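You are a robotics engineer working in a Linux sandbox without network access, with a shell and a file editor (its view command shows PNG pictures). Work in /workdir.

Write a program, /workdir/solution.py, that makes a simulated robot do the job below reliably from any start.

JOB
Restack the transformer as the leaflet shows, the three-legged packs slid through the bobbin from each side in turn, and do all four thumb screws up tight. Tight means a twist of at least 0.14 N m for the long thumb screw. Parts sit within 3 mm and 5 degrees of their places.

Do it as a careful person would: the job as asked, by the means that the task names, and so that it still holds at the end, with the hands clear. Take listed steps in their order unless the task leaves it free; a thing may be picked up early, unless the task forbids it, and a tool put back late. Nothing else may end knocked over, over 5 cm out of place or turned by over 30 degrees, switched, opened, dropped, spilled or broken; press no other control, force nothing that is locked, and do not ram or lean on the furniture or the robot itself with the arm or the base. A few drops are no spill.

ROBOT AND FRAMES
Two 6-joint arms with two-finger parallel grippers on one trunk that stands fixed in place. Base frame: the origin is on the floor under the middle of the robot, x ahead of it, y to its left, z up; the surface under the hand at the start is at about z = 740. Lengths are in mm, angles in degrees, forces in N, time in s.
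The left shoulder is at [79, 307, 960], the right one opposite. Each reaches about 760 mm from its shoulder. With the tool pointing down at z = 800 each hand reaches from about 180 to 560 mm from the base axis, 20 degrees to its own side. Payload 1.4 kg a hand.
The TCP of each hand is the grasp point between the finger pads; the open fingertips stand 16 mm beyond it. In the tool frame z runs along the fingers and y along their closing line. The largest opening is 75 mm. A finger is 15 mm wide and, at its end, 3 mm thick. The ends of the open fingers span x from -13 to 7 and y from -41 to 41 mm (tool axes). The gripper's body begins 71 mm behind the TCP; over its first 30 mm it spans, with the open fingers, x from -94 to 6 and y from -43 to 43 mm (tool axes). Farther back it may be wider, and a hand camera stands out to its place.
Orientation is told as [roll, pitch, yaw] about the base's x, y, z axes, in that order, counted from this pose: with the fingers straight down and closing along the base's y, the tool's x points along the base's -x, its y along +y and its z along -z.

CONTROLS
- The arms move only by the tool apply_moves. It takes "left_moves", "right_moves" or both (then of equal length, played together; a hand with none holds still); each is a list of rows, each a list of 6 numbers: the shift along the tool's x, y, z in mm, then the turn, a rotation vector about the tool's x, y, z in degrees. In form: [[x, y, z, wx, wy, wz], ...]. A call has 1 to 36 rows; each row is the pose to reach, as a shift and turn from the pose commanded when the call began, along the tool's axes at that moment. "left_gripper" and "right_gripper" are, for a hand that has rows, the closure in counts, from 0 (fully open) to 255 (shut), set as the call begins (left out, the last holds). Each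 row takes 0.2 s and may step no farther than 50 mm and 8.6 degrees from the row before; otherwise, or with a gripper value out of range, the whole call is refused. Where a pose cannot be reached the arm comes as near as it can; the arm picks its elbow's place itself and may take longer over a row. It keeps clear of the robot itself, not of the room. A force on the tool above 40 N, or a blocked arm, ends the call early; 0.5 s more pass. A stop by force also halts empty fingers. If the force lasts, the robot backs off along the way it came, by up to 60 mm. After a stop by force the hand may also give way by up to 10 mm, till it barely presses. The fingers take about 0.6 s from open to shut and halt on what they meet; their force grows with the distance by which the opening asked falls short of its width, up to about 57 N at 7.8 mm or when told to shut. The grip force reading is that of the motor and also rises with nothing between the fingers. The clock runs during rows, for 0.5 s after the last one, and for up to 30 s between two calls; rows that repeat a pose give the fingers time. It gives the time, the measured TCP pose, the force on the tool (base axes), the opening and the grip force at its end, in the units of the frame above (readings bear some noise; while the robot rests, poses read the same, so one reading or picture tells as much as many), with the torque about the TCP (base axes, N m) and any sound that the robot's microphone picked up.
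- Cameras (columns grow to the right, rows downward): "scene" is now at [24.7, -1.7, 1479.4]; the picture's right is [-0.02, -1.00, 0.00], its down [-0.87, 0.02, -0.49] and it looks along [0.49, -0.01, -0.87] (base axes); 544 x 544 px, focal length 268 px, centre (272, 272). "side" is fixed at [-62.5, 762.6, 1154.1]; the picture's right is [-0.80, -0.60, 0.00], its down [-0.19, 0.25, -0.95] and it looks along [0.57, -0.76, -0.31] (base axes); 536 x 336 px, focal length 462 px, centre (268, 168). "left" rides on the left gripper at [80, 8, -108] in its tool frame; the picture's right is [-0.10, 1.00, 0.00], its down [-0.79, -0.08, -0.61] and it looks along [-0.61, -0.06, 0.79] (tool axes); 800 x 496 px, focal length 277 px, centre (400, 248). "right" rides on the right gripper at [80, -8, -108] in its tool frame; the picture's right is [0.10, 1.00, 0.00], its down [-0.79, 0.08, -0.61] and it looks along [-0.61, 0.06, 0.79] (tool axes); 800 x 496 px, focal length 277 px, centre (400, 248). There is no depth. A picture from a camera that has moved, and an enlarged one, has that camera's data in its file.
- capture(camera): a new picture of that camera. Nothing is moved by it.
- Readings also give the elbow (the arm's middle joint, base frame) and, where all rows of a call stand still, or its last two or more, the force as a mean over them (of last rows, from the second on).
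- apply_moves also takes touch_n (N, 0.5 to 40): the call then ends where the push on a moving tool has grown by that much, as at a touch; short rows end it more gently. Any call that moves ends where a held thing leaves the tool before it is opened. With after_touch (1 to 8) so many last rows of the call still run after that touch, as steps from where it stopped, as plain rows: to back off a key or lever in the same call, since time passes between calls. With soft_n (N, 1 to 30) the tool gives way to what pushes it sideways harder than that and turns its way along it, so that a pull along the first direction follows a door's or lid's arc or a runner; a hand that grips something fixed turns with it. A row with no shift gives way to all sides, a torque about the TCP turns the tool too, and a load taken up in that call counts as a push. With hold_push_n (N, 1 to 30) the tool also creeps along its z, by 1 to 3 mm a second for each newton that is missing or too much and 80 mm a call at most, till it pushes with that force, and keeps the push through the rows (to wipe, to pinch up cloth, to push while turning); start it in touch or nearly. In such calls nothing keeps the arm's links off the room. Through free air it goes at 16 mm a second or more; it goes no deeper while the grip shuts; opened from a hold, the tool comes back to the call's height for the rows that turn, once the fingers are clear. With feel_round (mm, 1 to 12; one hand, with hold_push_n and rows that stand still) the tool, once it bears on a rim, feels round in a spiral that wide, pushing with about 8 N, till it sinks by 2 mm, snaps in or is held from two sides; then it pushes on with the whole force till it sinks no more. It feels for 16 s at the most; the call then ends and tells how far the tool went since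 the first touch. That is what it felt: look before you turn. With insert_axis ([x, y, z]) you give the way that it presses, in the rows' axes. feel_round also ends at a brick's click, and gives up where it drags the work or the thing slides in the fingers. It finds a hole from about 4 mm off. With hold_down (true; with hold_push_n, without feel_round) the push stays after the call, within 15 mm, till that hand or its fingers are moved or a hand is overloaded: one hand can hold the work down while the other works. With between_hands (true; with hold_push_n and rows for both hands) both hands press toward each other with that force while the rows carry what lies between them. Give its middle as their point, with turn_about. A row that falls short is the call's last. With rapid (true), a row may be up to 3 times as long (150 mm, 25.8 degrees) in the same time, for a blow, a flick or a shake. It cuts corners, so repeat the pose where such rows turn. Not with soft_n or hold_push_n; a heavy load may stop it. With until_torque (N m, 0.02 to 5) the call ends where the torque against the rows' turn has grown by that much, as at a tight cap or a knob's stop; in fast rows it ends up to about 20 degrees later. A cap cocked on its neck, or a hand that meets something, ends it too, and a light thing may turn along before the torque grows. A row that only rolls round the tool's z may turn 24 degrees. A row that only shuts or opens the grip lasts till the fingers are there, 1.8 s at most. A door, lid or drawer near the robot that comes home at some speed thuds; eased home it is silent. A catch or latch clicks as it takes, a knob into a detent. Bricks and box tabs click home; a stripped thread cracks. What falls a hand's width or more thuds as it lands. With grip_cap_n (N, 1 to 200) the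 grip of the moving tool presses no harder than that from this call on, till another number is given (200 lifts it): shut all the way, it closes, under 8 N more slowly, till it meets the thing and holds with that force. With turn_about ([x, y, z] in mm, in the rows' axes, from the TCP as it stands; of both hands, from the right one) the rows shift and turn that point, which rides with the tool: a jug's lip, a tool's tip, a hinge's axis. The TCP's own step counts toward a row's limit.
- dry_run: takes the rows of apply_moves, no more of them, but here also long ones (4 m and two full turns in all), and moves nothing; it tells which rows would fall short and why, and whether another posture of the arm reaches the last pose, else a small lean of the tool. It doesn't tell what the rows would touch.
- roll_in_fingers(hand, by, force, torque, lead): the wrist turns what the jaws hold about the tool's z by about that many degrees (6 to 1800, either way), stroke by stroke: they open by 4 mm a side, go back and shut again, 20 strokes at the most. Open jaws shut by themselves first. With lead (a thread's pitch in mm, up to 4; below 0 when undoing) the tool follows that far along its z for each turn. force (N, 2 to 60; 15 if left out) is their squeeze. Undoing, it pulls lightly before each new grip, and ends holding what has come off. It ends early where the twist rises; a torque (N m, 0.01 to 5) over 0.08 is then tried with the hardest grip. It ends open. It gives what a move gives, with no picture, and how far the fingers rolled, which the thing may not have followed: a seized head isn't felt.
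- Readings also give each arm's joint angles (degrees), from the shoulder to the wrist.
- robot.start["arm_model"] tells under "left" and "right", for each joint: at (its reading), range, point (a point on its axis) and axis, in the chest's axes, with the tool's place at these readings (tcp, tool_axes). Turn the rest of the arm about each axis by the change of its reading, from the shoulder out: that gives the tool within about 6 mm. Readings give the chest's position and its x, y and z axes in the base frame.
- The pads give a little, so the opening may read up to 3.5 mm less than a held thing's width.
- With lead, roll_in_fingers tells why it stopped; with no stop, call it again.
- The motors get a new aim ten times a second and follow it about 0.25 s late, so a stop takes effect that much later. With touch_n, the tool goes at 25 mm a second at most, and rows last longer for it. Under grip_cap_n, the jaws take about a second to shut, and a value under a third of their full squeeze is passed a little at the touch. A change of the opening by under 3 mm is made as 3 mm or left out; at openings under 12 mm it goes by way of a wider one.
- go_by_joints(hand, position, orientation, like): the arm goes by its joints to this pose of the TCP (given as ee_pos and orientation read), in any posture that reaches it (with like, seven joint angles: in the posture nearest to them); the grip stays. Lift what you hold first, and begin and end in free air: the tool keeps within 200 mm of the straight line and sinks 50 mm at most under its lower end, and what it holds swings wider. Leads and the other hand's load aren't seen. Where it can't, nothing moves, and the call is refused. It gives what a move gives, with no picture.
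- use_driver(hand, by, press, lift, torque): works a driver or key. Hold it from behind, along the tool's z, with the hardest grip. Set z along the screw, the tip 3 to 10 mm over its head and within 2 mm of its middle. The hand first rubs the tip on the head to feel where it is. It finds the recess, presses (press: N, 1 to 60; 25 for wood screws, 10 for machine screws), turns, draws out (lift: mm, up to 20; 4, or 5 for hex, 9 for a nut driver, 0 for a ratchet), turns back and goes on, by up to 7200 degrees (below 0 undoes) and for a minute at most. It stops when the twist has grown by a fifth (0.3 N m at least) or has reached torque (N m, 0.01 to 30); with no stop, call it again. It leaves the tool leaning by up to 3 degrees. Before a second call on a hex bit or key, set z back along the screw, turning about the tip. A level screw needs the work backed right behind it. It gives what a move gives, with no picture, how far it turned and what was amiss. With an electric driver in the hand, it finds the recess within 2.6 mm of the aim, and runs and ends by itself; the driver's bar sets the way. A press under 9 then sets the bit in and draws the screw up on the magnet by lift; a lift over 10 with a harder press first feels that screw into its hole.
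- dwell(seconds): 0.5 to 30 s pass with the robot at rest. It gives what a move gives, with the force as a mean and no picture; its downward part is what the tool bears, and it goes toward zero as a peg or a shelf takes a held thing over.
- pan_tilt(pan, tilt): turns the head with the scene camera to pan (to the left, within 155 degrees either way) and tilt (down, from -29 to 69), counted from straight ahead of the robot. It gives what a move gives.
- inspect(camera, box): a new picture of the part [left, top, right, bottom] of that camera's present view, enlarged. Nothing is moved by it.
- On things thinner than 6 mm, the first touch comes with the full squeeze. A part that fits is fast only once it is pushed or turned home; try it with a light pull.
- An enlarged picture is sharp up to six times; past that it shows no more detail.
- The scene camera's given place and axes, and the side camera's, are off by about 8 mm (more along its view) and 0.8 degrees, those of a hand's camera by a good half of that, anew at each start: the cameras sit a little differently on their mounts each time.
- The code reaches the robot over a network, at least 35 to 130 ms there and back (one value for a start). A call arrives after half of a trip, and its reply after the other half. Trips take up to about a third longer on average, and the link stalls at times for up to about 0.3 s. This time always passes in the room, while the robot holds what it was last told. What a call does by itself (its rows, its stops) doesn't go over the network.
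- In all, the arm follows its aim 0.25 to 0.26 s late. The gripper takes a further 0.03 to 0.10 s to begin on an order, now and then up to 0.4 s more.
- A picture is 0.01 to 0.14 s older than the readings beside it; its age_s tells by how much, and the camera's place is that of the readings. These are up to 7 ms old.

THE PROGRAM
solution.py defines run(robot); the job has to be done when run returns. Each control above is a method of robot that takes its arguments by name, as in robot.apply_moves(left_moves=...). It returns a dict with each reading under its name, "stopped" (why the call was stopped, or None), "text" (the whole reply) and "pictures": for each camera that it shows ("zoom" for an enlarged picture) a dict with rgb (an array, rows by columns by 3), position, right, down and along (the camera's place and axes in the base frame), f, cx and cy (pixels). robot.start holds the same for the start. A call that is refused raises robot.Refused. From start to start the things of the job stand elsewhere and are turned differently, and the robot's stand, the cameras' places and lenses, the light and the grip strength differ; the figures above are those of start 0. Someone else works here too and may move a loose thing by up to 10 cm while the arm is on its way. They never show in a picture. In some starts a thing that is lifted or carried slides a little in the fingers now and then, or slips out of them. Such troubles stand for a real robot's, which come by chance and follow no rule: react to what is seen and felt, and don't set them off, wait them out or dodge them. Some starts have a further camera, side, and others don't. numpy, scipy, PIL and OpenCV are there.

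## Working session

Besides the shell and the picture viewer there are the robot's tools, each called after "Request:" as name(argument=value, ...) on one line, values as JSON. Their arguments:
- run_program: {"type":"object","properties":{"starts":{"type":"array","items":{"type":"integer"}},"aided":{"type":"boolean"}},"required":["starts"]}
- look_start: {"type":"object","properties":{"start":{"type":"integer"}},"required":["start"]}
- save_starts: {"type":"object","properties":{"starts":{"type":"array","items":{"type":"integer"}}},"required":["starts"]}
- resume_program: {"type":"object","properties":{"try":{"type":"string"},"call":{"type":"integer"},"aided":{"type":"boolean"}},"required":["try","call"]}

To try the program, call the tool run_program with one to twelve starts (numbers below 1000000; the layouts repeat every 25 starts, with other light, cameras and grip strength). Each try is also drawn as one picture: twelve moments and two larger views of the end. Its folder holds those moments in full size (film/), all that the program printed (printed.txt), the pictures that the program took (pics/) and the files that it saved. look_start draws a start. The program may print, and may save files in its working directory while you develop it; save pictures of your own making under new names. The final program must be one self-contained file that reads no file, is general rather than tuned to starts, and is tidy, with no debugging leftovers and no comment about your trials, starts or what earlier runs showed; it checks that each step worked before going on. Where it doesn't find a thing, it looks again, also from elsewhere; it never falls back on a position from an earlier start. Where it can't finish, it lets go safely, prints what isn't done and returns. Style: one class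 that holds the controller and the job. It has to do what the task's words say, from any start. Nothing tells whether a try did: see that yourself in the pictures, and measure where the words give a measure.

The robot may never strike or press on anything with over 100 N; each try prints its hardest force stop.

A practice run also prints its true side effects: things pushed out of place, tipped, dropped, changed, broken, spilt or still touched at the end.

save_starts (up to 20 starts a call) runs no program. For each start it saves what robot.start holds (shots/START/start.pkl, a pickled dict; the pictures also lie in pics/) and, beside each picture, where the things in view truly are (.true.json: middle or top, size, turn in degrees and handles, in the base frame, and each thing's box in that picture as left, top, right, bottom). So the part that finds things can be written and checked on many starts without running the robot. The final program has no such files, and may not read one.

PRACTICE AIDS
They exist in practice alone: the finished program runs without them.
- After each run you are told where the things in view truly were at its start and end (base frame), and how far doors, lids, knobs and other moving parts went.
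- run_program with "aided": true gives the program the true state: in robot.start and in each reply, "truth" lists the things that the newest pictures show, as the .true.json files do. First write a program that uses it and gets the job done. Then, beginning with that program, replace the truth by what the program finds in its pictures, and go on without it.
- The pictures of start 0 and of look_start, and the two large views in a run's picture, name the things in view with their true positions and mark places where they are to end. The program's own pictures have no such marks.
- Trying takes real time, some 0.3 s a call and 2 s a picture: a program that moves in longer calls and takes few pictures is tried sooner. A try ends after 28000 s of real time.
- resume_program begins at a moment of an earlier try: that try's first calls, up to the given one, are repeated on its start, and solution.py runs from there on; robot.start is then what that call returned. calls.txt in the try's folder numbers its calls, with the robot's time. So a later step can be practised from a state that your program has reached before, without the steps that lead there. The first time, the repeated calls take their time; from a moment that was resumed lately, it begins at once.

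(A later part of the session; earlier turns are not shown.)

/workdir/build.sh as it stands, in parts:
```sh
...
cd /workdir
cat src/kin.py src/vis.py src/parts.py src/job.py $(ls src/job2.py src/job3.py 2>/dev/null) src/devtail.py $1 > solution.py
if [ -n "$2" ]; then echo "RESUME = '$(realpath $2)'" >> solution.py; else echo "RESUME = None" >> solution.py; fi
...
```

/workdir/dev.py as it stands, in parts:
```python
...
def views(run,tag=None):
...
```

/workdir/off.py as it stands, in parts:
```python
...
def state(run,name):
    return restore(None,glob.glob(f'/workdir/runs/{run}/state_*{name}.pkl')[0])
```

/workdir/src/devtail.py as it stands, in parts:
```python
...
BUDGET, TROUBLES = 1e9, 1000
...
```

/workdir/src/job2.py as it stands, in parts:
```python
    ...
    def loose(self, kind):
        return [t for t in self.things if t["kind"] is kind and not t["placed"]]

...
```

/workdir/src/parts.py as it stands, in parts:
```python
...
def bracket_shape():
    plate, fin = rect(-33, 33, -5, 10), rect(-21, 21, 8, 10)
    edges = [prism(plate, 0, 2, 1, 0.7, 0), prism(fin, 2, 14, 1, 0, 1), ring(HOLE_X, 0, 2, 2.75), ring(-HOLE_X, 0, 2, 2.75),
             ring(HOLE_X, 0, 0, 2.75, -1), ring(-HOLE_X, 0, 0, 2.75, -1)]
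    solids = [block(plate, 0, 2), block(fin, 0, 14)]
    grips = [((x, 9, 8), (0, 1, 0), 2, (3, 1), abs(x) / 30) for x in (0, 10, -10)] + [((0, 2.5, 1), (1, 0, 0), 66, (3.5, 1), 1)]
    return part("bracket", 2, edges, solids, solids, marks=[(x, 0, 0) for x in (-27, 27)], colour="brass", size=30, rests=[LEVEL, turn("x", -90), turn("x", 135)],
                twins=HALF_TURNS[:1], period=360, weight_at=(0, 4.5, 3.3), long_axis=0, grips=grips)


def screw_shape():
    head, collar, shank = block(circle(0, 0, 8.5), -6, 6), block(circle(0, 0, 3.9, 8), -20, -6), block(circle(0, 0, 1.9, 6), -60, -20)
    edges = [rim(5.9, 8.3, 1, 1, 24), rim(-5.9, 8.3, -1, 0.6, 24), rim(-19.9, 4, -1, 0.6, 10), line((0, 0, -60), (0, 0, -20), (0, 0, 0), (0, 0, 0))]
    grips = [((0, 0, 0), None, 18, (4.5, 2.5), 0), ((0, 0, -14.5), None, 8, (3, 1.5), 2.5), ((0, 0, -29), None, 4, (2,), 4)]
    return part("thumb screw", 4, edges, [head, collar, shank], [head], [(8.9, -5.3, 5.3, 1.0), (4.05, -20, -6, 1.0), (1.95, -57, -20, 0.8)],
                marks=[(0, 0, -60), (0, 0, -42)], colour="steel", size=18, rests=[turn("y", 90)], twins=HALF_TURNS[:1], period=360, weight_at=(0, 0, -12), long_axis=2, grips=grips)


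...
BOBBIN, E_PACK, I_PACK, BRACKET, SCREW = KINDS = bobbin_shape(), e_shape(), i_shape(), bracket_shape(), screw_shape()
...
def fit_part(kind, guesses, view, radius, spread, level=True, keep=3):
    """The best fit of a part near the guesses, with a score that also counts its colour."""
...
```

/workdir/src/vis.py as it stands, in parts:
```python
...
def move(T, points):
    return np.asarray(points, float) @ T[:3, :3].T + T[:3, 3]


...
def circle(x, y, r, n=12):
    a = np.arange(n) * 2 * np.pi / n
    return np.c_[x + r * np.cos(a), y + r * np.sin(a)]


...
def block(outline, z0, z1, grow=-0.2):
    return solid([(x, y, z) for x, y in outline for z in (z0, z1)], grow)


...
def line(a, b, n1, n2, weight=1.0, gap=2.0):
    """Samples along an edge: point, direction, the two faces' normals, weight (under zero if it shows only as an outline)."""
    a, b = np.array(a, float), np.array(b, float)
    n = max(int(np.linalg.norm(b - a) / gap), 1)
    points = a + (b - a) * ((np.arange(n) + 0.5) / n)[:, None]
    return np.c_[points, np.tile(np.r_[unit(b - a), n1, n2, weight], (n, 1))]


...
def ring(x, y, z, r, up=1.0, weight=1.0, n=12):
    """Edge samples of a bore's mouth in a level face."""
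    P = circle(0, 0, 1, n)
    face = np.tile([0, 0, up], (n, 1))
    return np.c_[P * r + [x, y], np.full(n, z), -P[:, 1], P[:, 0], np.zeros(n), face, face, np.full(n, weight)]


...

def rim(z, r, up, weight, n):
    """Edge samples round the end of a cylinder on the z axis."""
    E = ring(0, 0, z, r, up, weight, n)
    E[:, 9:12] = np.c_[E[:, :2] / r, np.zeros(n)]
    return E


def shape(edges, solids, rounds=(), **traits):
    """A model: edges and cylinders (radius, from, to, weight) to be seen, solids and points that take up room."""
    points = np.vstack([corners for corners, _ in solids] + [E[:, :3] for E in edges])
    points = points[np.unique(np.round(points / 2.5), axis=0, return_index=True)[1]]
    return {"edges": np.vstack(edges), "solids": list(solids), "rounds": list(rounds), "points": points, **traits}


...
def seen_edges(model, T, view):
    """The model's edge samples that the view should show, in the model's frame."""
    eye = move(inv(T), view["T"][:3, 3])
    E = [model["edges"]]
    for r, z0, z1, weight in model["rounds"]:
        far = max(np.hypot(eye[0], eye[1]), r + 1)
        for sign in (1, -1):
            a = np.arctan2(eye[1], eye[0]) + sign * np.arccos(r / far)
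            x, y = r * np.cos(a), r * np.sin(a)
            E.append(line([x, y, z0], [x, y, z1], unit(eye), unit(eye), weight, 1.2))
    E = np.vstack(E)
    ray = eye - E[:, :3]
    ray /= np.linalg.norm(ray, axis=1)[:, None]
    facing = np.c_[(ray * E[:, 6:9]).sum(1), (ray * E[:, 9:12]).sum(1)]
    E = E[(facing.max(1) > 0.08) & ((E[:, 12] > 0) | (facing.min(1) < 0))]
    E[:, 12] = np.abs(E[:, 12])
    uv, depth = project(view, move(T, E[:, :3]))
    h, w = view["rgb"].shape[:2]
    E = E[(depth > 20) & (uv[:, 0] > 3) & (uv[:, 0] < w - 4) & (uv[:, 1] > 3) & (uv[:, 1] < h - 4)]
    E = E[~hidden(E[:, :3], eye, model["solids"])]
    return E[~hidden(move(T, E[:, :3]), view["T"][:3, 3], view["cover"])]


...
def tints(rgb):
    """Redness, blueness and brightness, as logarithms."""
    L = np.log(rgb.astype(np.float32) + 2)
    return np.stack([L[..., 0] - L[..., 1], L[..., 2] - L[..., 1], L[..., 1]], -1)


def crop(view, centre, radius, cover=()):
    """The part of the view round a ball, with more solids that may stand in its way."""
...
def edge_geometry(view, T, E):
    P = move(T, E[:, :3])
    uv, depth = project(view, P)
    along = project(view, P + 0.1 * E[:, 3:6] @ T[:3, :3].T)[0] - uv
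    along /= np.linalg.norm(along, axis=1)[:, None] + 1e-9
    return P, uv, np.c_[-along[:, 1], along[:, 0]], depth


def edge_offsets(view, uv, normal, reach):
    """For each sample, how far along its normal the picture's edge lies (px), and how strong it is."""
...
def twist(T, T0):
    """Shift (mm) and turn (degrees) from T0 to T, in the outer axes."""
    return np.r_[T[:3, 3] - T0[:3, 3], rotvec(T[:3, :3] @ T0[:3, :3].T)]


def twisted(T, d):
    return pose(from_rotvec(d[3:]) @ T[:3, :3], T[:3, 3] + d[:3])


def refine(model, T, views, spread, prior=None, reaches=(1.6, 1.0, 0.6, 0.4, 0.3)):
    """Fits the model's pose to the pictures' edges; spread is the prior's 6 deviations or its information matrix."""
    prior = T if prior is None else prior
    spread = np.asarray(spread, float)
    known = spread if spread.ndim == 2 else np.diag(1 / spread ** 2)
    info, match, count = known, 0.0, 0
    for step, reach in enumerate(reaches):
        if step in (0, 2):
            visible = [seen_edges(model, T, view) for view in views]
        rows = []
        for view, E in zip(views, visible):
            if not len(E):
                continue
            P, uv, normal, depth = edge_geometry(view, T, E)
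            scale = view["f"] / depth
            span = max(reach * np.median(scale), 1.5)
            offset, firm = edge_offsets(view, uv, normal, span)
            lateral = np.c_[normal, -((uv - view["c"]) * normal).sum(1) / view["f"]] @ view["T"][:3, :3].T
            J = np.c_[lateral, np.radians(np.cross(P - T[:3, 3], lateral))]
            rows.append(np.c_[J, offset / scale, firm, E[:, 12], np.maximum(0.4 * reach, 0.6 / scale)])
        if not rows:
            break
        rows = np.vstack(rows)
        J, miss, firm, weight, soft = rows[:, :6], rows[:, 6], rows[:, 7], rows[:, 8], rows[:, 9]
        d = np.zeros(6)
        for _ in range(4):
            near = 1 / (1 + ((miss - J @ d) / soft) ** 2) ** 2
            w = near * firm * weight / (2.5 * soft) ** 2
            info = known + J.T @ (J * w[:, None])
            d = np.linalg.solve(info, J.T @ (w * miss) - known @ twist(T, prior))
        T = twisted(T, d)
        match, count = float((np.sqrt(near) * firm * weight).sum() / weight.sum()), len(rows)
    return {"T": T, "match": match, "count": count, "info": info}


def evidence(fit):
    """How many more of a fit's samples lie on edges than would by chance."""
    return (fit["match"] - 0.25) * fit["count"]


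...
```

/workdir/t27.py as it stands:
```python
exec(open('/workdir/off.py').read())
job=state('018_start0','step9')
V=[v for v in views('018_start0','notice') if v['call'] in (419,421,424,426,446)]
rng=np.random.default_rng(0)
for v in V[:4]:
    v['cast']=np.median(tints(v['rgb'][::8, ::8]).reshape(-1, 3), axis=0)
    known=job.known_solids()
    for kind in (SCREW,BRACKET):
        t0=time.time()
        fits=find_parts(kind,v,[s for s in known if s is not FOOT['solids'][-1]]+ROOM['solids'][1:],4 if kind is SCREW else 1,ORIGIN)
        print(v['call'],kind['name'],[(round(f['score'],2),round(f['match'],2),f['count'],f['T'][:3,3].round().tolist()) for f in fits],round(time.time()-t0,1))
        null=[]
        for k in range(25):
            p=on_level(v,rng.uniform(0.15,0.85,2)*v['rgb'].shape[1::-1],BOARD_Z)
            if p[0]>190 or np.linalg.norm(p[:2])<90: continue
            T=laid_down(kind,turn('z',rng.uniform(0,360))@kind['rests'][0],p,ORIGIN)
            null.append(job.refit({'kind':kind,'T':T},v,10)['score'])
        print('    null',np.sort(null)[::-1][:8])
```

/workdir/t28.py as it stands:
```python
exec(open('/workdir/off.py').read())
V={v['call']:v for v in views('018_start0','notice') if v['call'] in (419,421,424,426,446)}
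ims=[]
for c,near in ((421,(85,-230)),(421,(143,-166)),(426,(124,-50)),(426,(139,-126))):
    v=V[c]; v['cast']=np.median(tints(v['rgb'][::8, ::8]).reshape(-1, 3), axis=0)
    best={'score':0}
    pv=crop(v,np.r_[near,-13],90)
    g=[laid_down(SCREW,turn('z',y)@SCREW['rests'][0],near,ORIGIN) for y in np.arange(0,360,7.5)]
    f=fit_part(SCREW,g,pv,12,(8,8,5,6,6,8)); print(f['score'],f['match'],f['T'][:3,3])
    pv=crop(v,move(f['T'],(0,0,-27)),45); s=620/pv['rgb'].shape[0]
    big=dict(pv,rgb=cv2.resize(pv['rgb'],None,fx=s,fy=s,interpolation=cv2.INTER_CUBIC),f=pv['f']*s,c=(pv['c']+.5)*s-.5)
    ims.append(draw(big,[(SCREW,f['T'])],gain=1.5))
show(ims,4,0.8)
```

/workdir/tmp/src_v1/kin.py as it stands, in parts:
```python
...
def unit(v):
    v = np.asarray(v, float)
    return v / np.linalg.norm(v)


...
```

View /workdir/tmp/a.png

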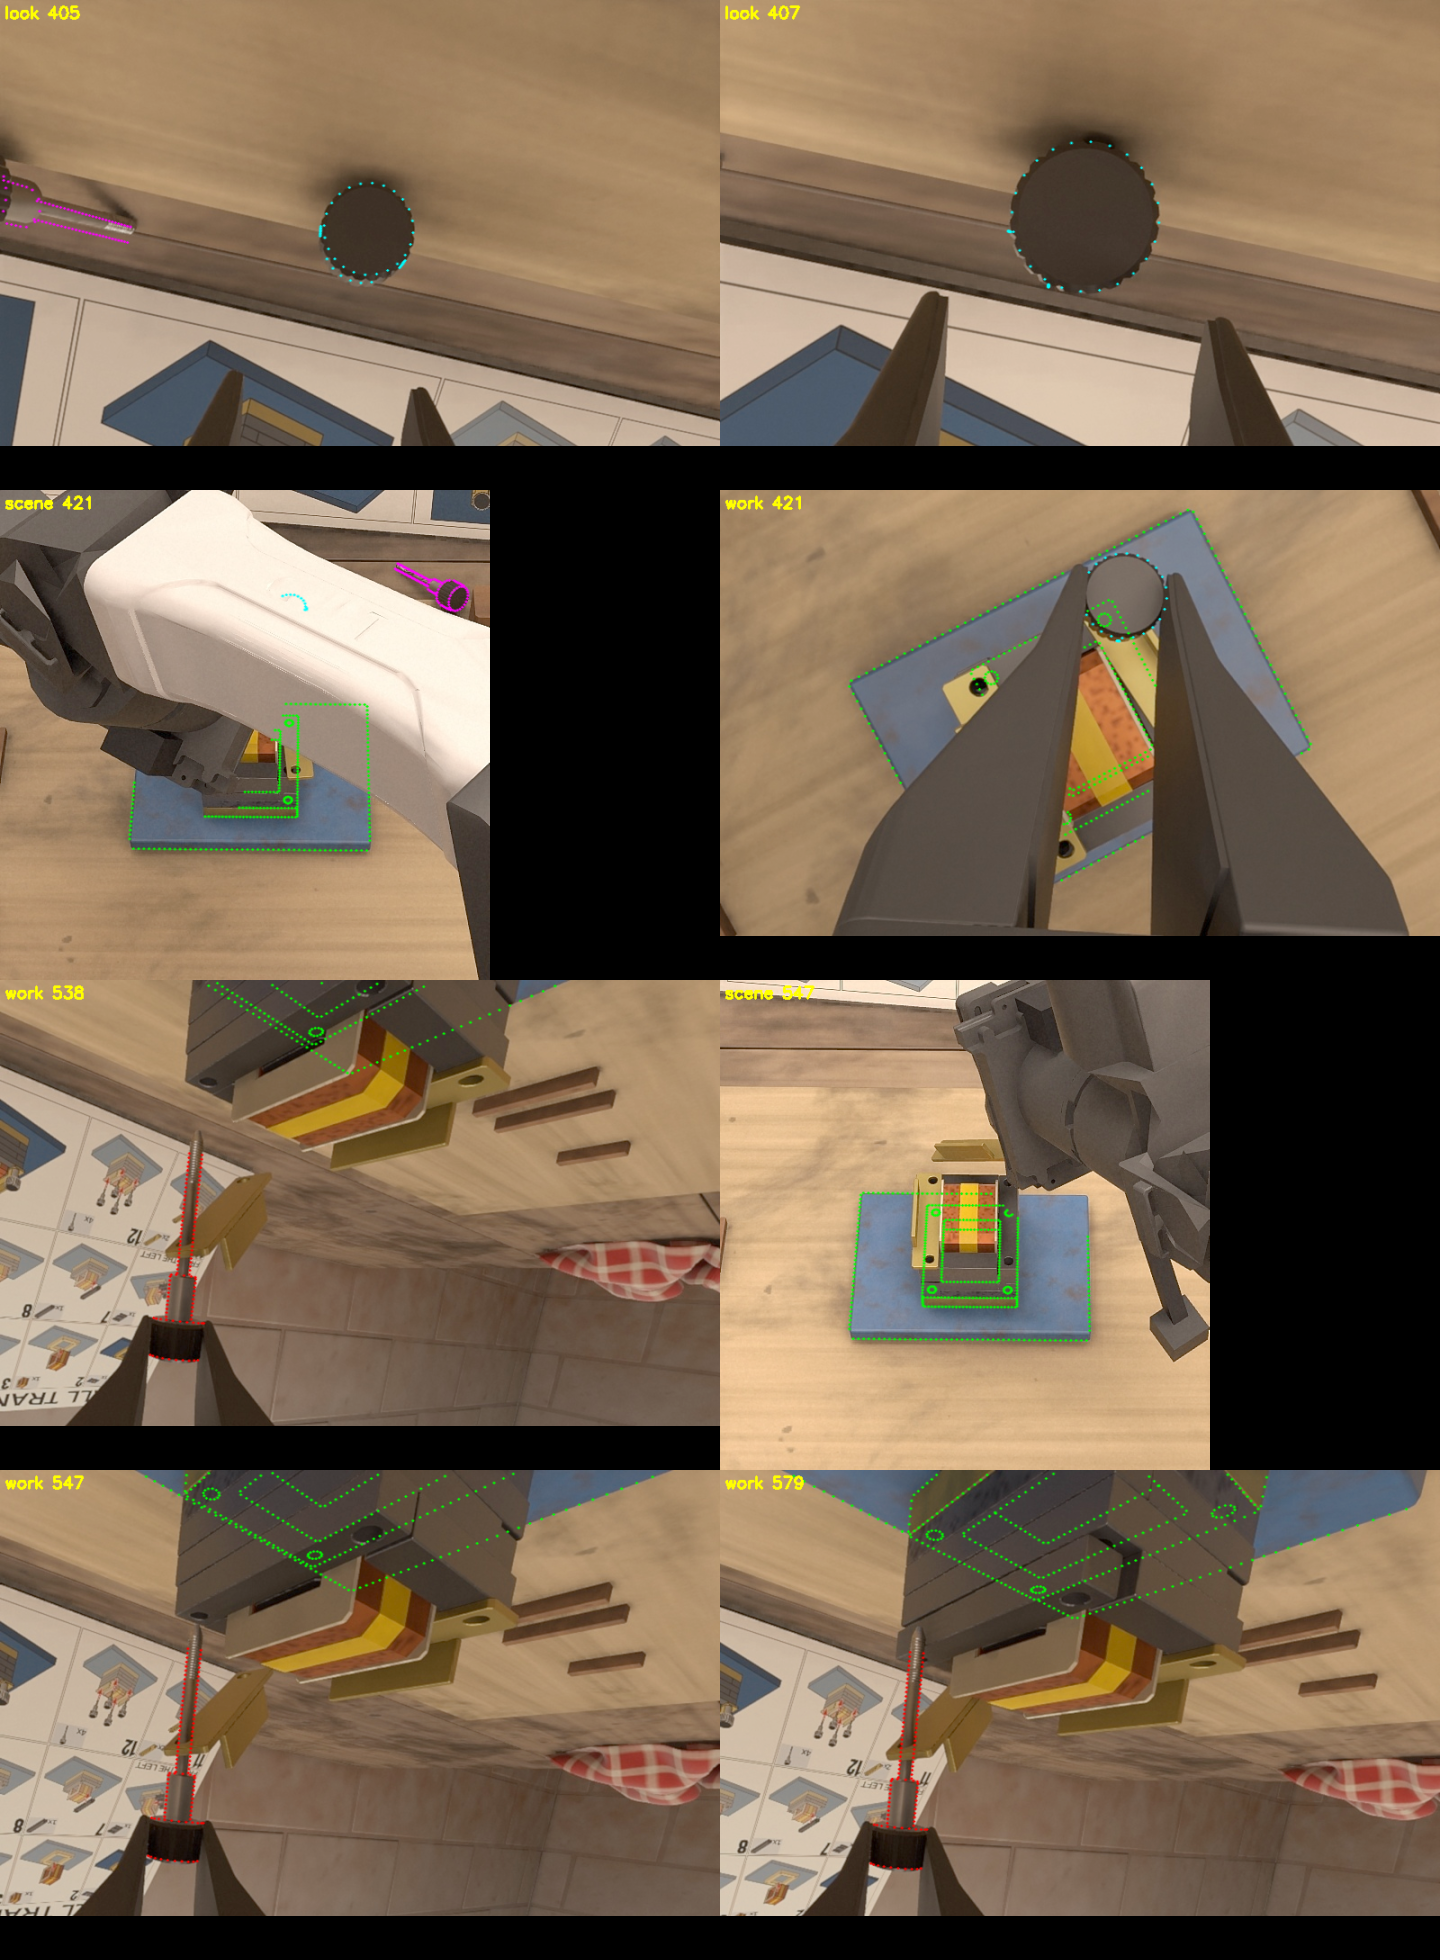

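```bash
cd /workdir
python3 - <<'EOF'
p='src/vis.py'; s=open(p).read()
old=s[s.index('def rim(z'):s.index('def shape(')]
new='''def rim(z, r, slants, weight, n):
    """Edge samples round the z axis, between two faces that slant by these degrees from facing outward to facing up."""
    E = ring(0, 0, z, r, 1, weight, n)
    for k, a in zip((6, 9), np.radians(slants)):
        E[:, k:k + 3] = np.c_[E[:, :2] / r * np.cos(a), np.full(n, np.sin(a))]
    return E


'''
s=s.replace(old,new)
s=s.replace('''            E.append(line([x, y, z0], [x, y, z1], unit(eye), unit(eye), weight, 1.2))''','''            E.append(line([x, y, z0], [x, y, z1], unit(eye), (x / r, y / r, 0), weight, 1.2))''')
old=s[s.index('def refine('):s.index('def evidence(')]
new='''def refine(model, T, views, spread, prior=None, reaches=(1.6, 1.0, 0.6, 0.4, 0.3)):
    """Fits the model's pose to the pictures' edges; spread is the prior's 6 deviations or its information matrix.
    The faces may all seem a little farther out or in, so that a small part's size says less about its distance."""
    prior = T if prior is None else prior
    spread = np.asarray(spread, float)
    known = np.diag(np.r_[np.zeros(6), model.get("swell", 1e-3) ** -2])
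    known[:6, :6] = spread if spread.ndim == 2 else np.diag(1 / spread ** 2)
    info, match, count = known, 0.0, 0
    for step, reach in enumerate(reaches):
        if step in (0, 2):
            visible = [seen_edges(model, T, view) for view in views]
        rows = []
        for view, E in zip(views, visible):
            if not len(E):
                continue
            P, uv, normal, depth = edge_geometry(view, T, E)
            scale = view["f"] / depth
            span = max(reach * np.median(scale), 1.5)
            offset, firm = edge_offsets(view, uv, normal, span)
            lateral = np.c_[normal, -((uv - view["c"]) * normal).sum(1) / view["f"]] @ view["T"][:3, :3].T
            swell = np.clip((lateral @ T[:3, :3] * (E[:, 6:9] + E[:, 9:12])).sum(1), -1, 1)
            J = np.c_[lateral, np.radians(np.cross(P - T[:3, 3], lateral)), swell]
            rows.append(np.c_[J, offset / scale, firm, E[:, 12], np.maximum(0.4 * reach, 0.6 / scale)])
        if not rows:
            break
        rows = np.vstack(rows)
        J, (miss, firm, weight, soft), d = rows[:, :7], rows[:, 7:].T, np.zeros(7)
        for _ in range(4):
            near = 1 / (1 + ((miss - J @ d) / soft) ** 2) ** 2
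            w = near * firm * weight / (2.5 * soft) ** 2
            info = known + J.T @ (J * w[:, None])
            d = np.linalg.solve(info, J.T @ (w * miss) - known[:, :6] @ twist(T, prior))
        T = twisted(T, d[:6])
        match, count = float((np.sqrt(near) * firm * weight).sum() / weight.sum()), len(rows)
    return {"T": T, "match": match, "count": count, "info": info[:6, :6]}


'''
s=s.replace(old,new)
open(p,'w').write(s)

p='src/parts.py'; s=open(p).read()
old=s[s.index('    edges = [rim(5.9'):s.index('    grips = [((0, 0, 0), None')]
new='''    edges = [rim(6 * s, 8.3, (90 * s, 45 * s), -1, 28) for s in (1, -1)] + [rim(5.35 * s, 8.9, (45 * s, 0), -1, 28) for s in (1, -1)]
    edges += [rim(6, 8.3, (90, 90), 0.3, 16), rim(-19.9, 4, (-90, 0), 0.6, 10), line((0, 0, -60), (0, 0, -20), (0, 0, 0), (0, 0, 0))]
'''
s=s.replace(old,new)
s=s.replace('''weight_at=(0, 0, -12), long_axis=2, grips=grips)''','''weight_at=(0, 0, -12), long_axis=2, grips=grips, swell=0.15)''')
s=s.replace('''weight_at=(0, 4.5, 3.3), long_axis=0, grips=grips)''','''weight_at=(0, 4.5, 3.3), long_axis=0, grips=grips, swell=0.08)''')
s=s.replace('head, collar, shank = block(circle(0, 0, 8.5), -6, 6)','head, collar, shank = block(circle(0, 0, 8.4), -5.8, 5.8)')
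open(p,'w').write(s)
EOF
cat > t29.py <<'EOF'
exec(open('/workdir/off.py').read())
job=state('019_start0','step10')
for v in views('019_start0','look'):
    if v['call'] not in (405,407,529,531): continue
    v['cast']=np.median(tints(v['rgb'][::8, ::8]).reshape(-1, 3), axis=0)
    target=v['T'][:3,3]+150*v['T'][:3,2]
    b=min([t for t in v['things'] if t['kind']==4],key=lambda t:np.linalg.norm(t['T'][:3,3]-target))
    if v['call']<500: b=min(job.loose(SCREW),key=lambda t:np.linalg.norm(t['T'][:3,3]-b['T'][:3,3]))
    tr=min([np.array(t['centre'])-v['foot'] for t in v['truth'] if 'screw' in t['name']],key=lambda p:np.linalg.norm(p-move(b['T'],(0,0,-27))))
    for sp in ((5,5,5,6,6,8),(3,3,2,6,6,8)):
        f=fit_part(SCREW,[b['T']],crop(v,b['T'][:3,3],90),12,sp)
        print(v['call'],round(f['score'],2),f['count'],move(f['T'],(0,0,-27))-tr,f['T'][:3,2])
EOF
python3 t29.py; python3 t27.py | grep -v null; python3 t28.py
```

```text
405 0.72 54 [-0.92  0.96 -1.41] [-0.91 -0.26  0.31]
405 0.71 57 [ 0.15  1.4  -1.55] [-0.92 -0.26  0.3 ]
407 0.66 51 [-2.28 -0.1  -0.77] [-0.93 -0.24  0.27]
407 0.71 52 [-2.66  0.73 -1.04] [-0.92 -0.27  0.28]
529 0.77 114 [-0.69  3.06 -0.62] [-0.87  0.48  0.07]
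529 0.77 114 [-0.7   3.04 -1.05] [-0.88  0.48  0.06]
531 0.59 125 [-0.43  3.05 -1.87] [-0.89  0.46  0.05]
531 0.59 125 [-0.41  3.04 -1.71] [-0.89  0.46  0.05]
419 thumb screw [(0.56, 0.47, 140, [83.0, -227.0, -13.0])] 3.7
419 bracket [(0.73, 0.61, 87, [6.0, 35.0, -0.0])] 1.0
421 thumb screw [(0.73, 0.6, 125, [83.0, -230.0, -13.0]), (0.61, 0.5, 128, [144.0, -165.0, -15.0])] 2.7
421 bracket [] 0.2
424 thumb screw [(0.71, 0.62, 73, [125.0, -50.0, -14.0])] 2.6
424 bracket [] 0.0
426 thumb screw [(0.69, 0.58, 128, [86.0, -232.0, -13.0])] 3.7
426 bracket [(0.75, 0.64, 167, [15.0, 43.0, -9.0])] 0.6
0.7239200914453757 0.6004027867431835 [  82.9  -229.92  -13.54]
0.6083375718109252 0.502806673366512 [ 143.62 -165.51  -15.31]
0.6541825874275302 0.50092759430941 [128.58 -53.44 -14.37]
0.6773314943604364 0.5199436309906587 [ 142.93 -130.39  -12.73]
```

```bash
cd /workdir && ls && wc -l src/* && cat build.sh && cat exp/m2.py
```

```text
__pycache__
build.sh
dev.py
exp
mont.py
off.py
pics
runs
shots
solution.py
src
start0
t1.py
t10.py
t11.py
t12.py
t13.py
t14.py
t15.py
t16.py
t17.py
t18.py
t19.py
t2.py
t20.py
t21.py
t22.py
t23.py
t24.py
t25.py
t26.py
t27.py
t28.py
t29.py
t3.py
t4.py
t5.py
t6.py
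t7.py
t8.py
t9.py
tl.py
tmp
tr.py
    90 src/devtail.py
   472 src/job.py
   181 src/job0.py
   454 src/job2.py
    71 src/job3.py
   128 src/kin.py
   259 src/parts.py
   403 src/vis.py
  2058 total
#!/bin/bash
# usage: build.sh main_file [state.pkl]
cd /workdir
cat src/kin.py src/vis.py src/parts.py src/job.py $(ls src/job2.py src/job3.py 2>/dev/null) src/devtail.py $1 > solution.py
if [ -n "$2" ]; then echo "RESUME = '$(realpath $2)'" >> solution.py; else echo "RESUME = None" >> solution.py; fi
python3 -m py_compile solution.py && python3 -m pyflakes solution.py 2>/dev/null
true
def main(job):
    if not RESUME:
        job.set_up()
        checkpoint(job, 'setup')
    steps = leaflet_steps()
    done = sum(t['placed'] for t in job.things)
    for k in range(done, UPTO):
        if k == 9 and not getattr(job, 'squared', False):
            job.square_stack()
            job.squared = True
            checkpoint(job, 'square')
        job.do_step(steps[k])
        checkpoint(job, 'step%d' % k)
UPTO = 15
BUDGET, TROUBLES = 1300, 1
```

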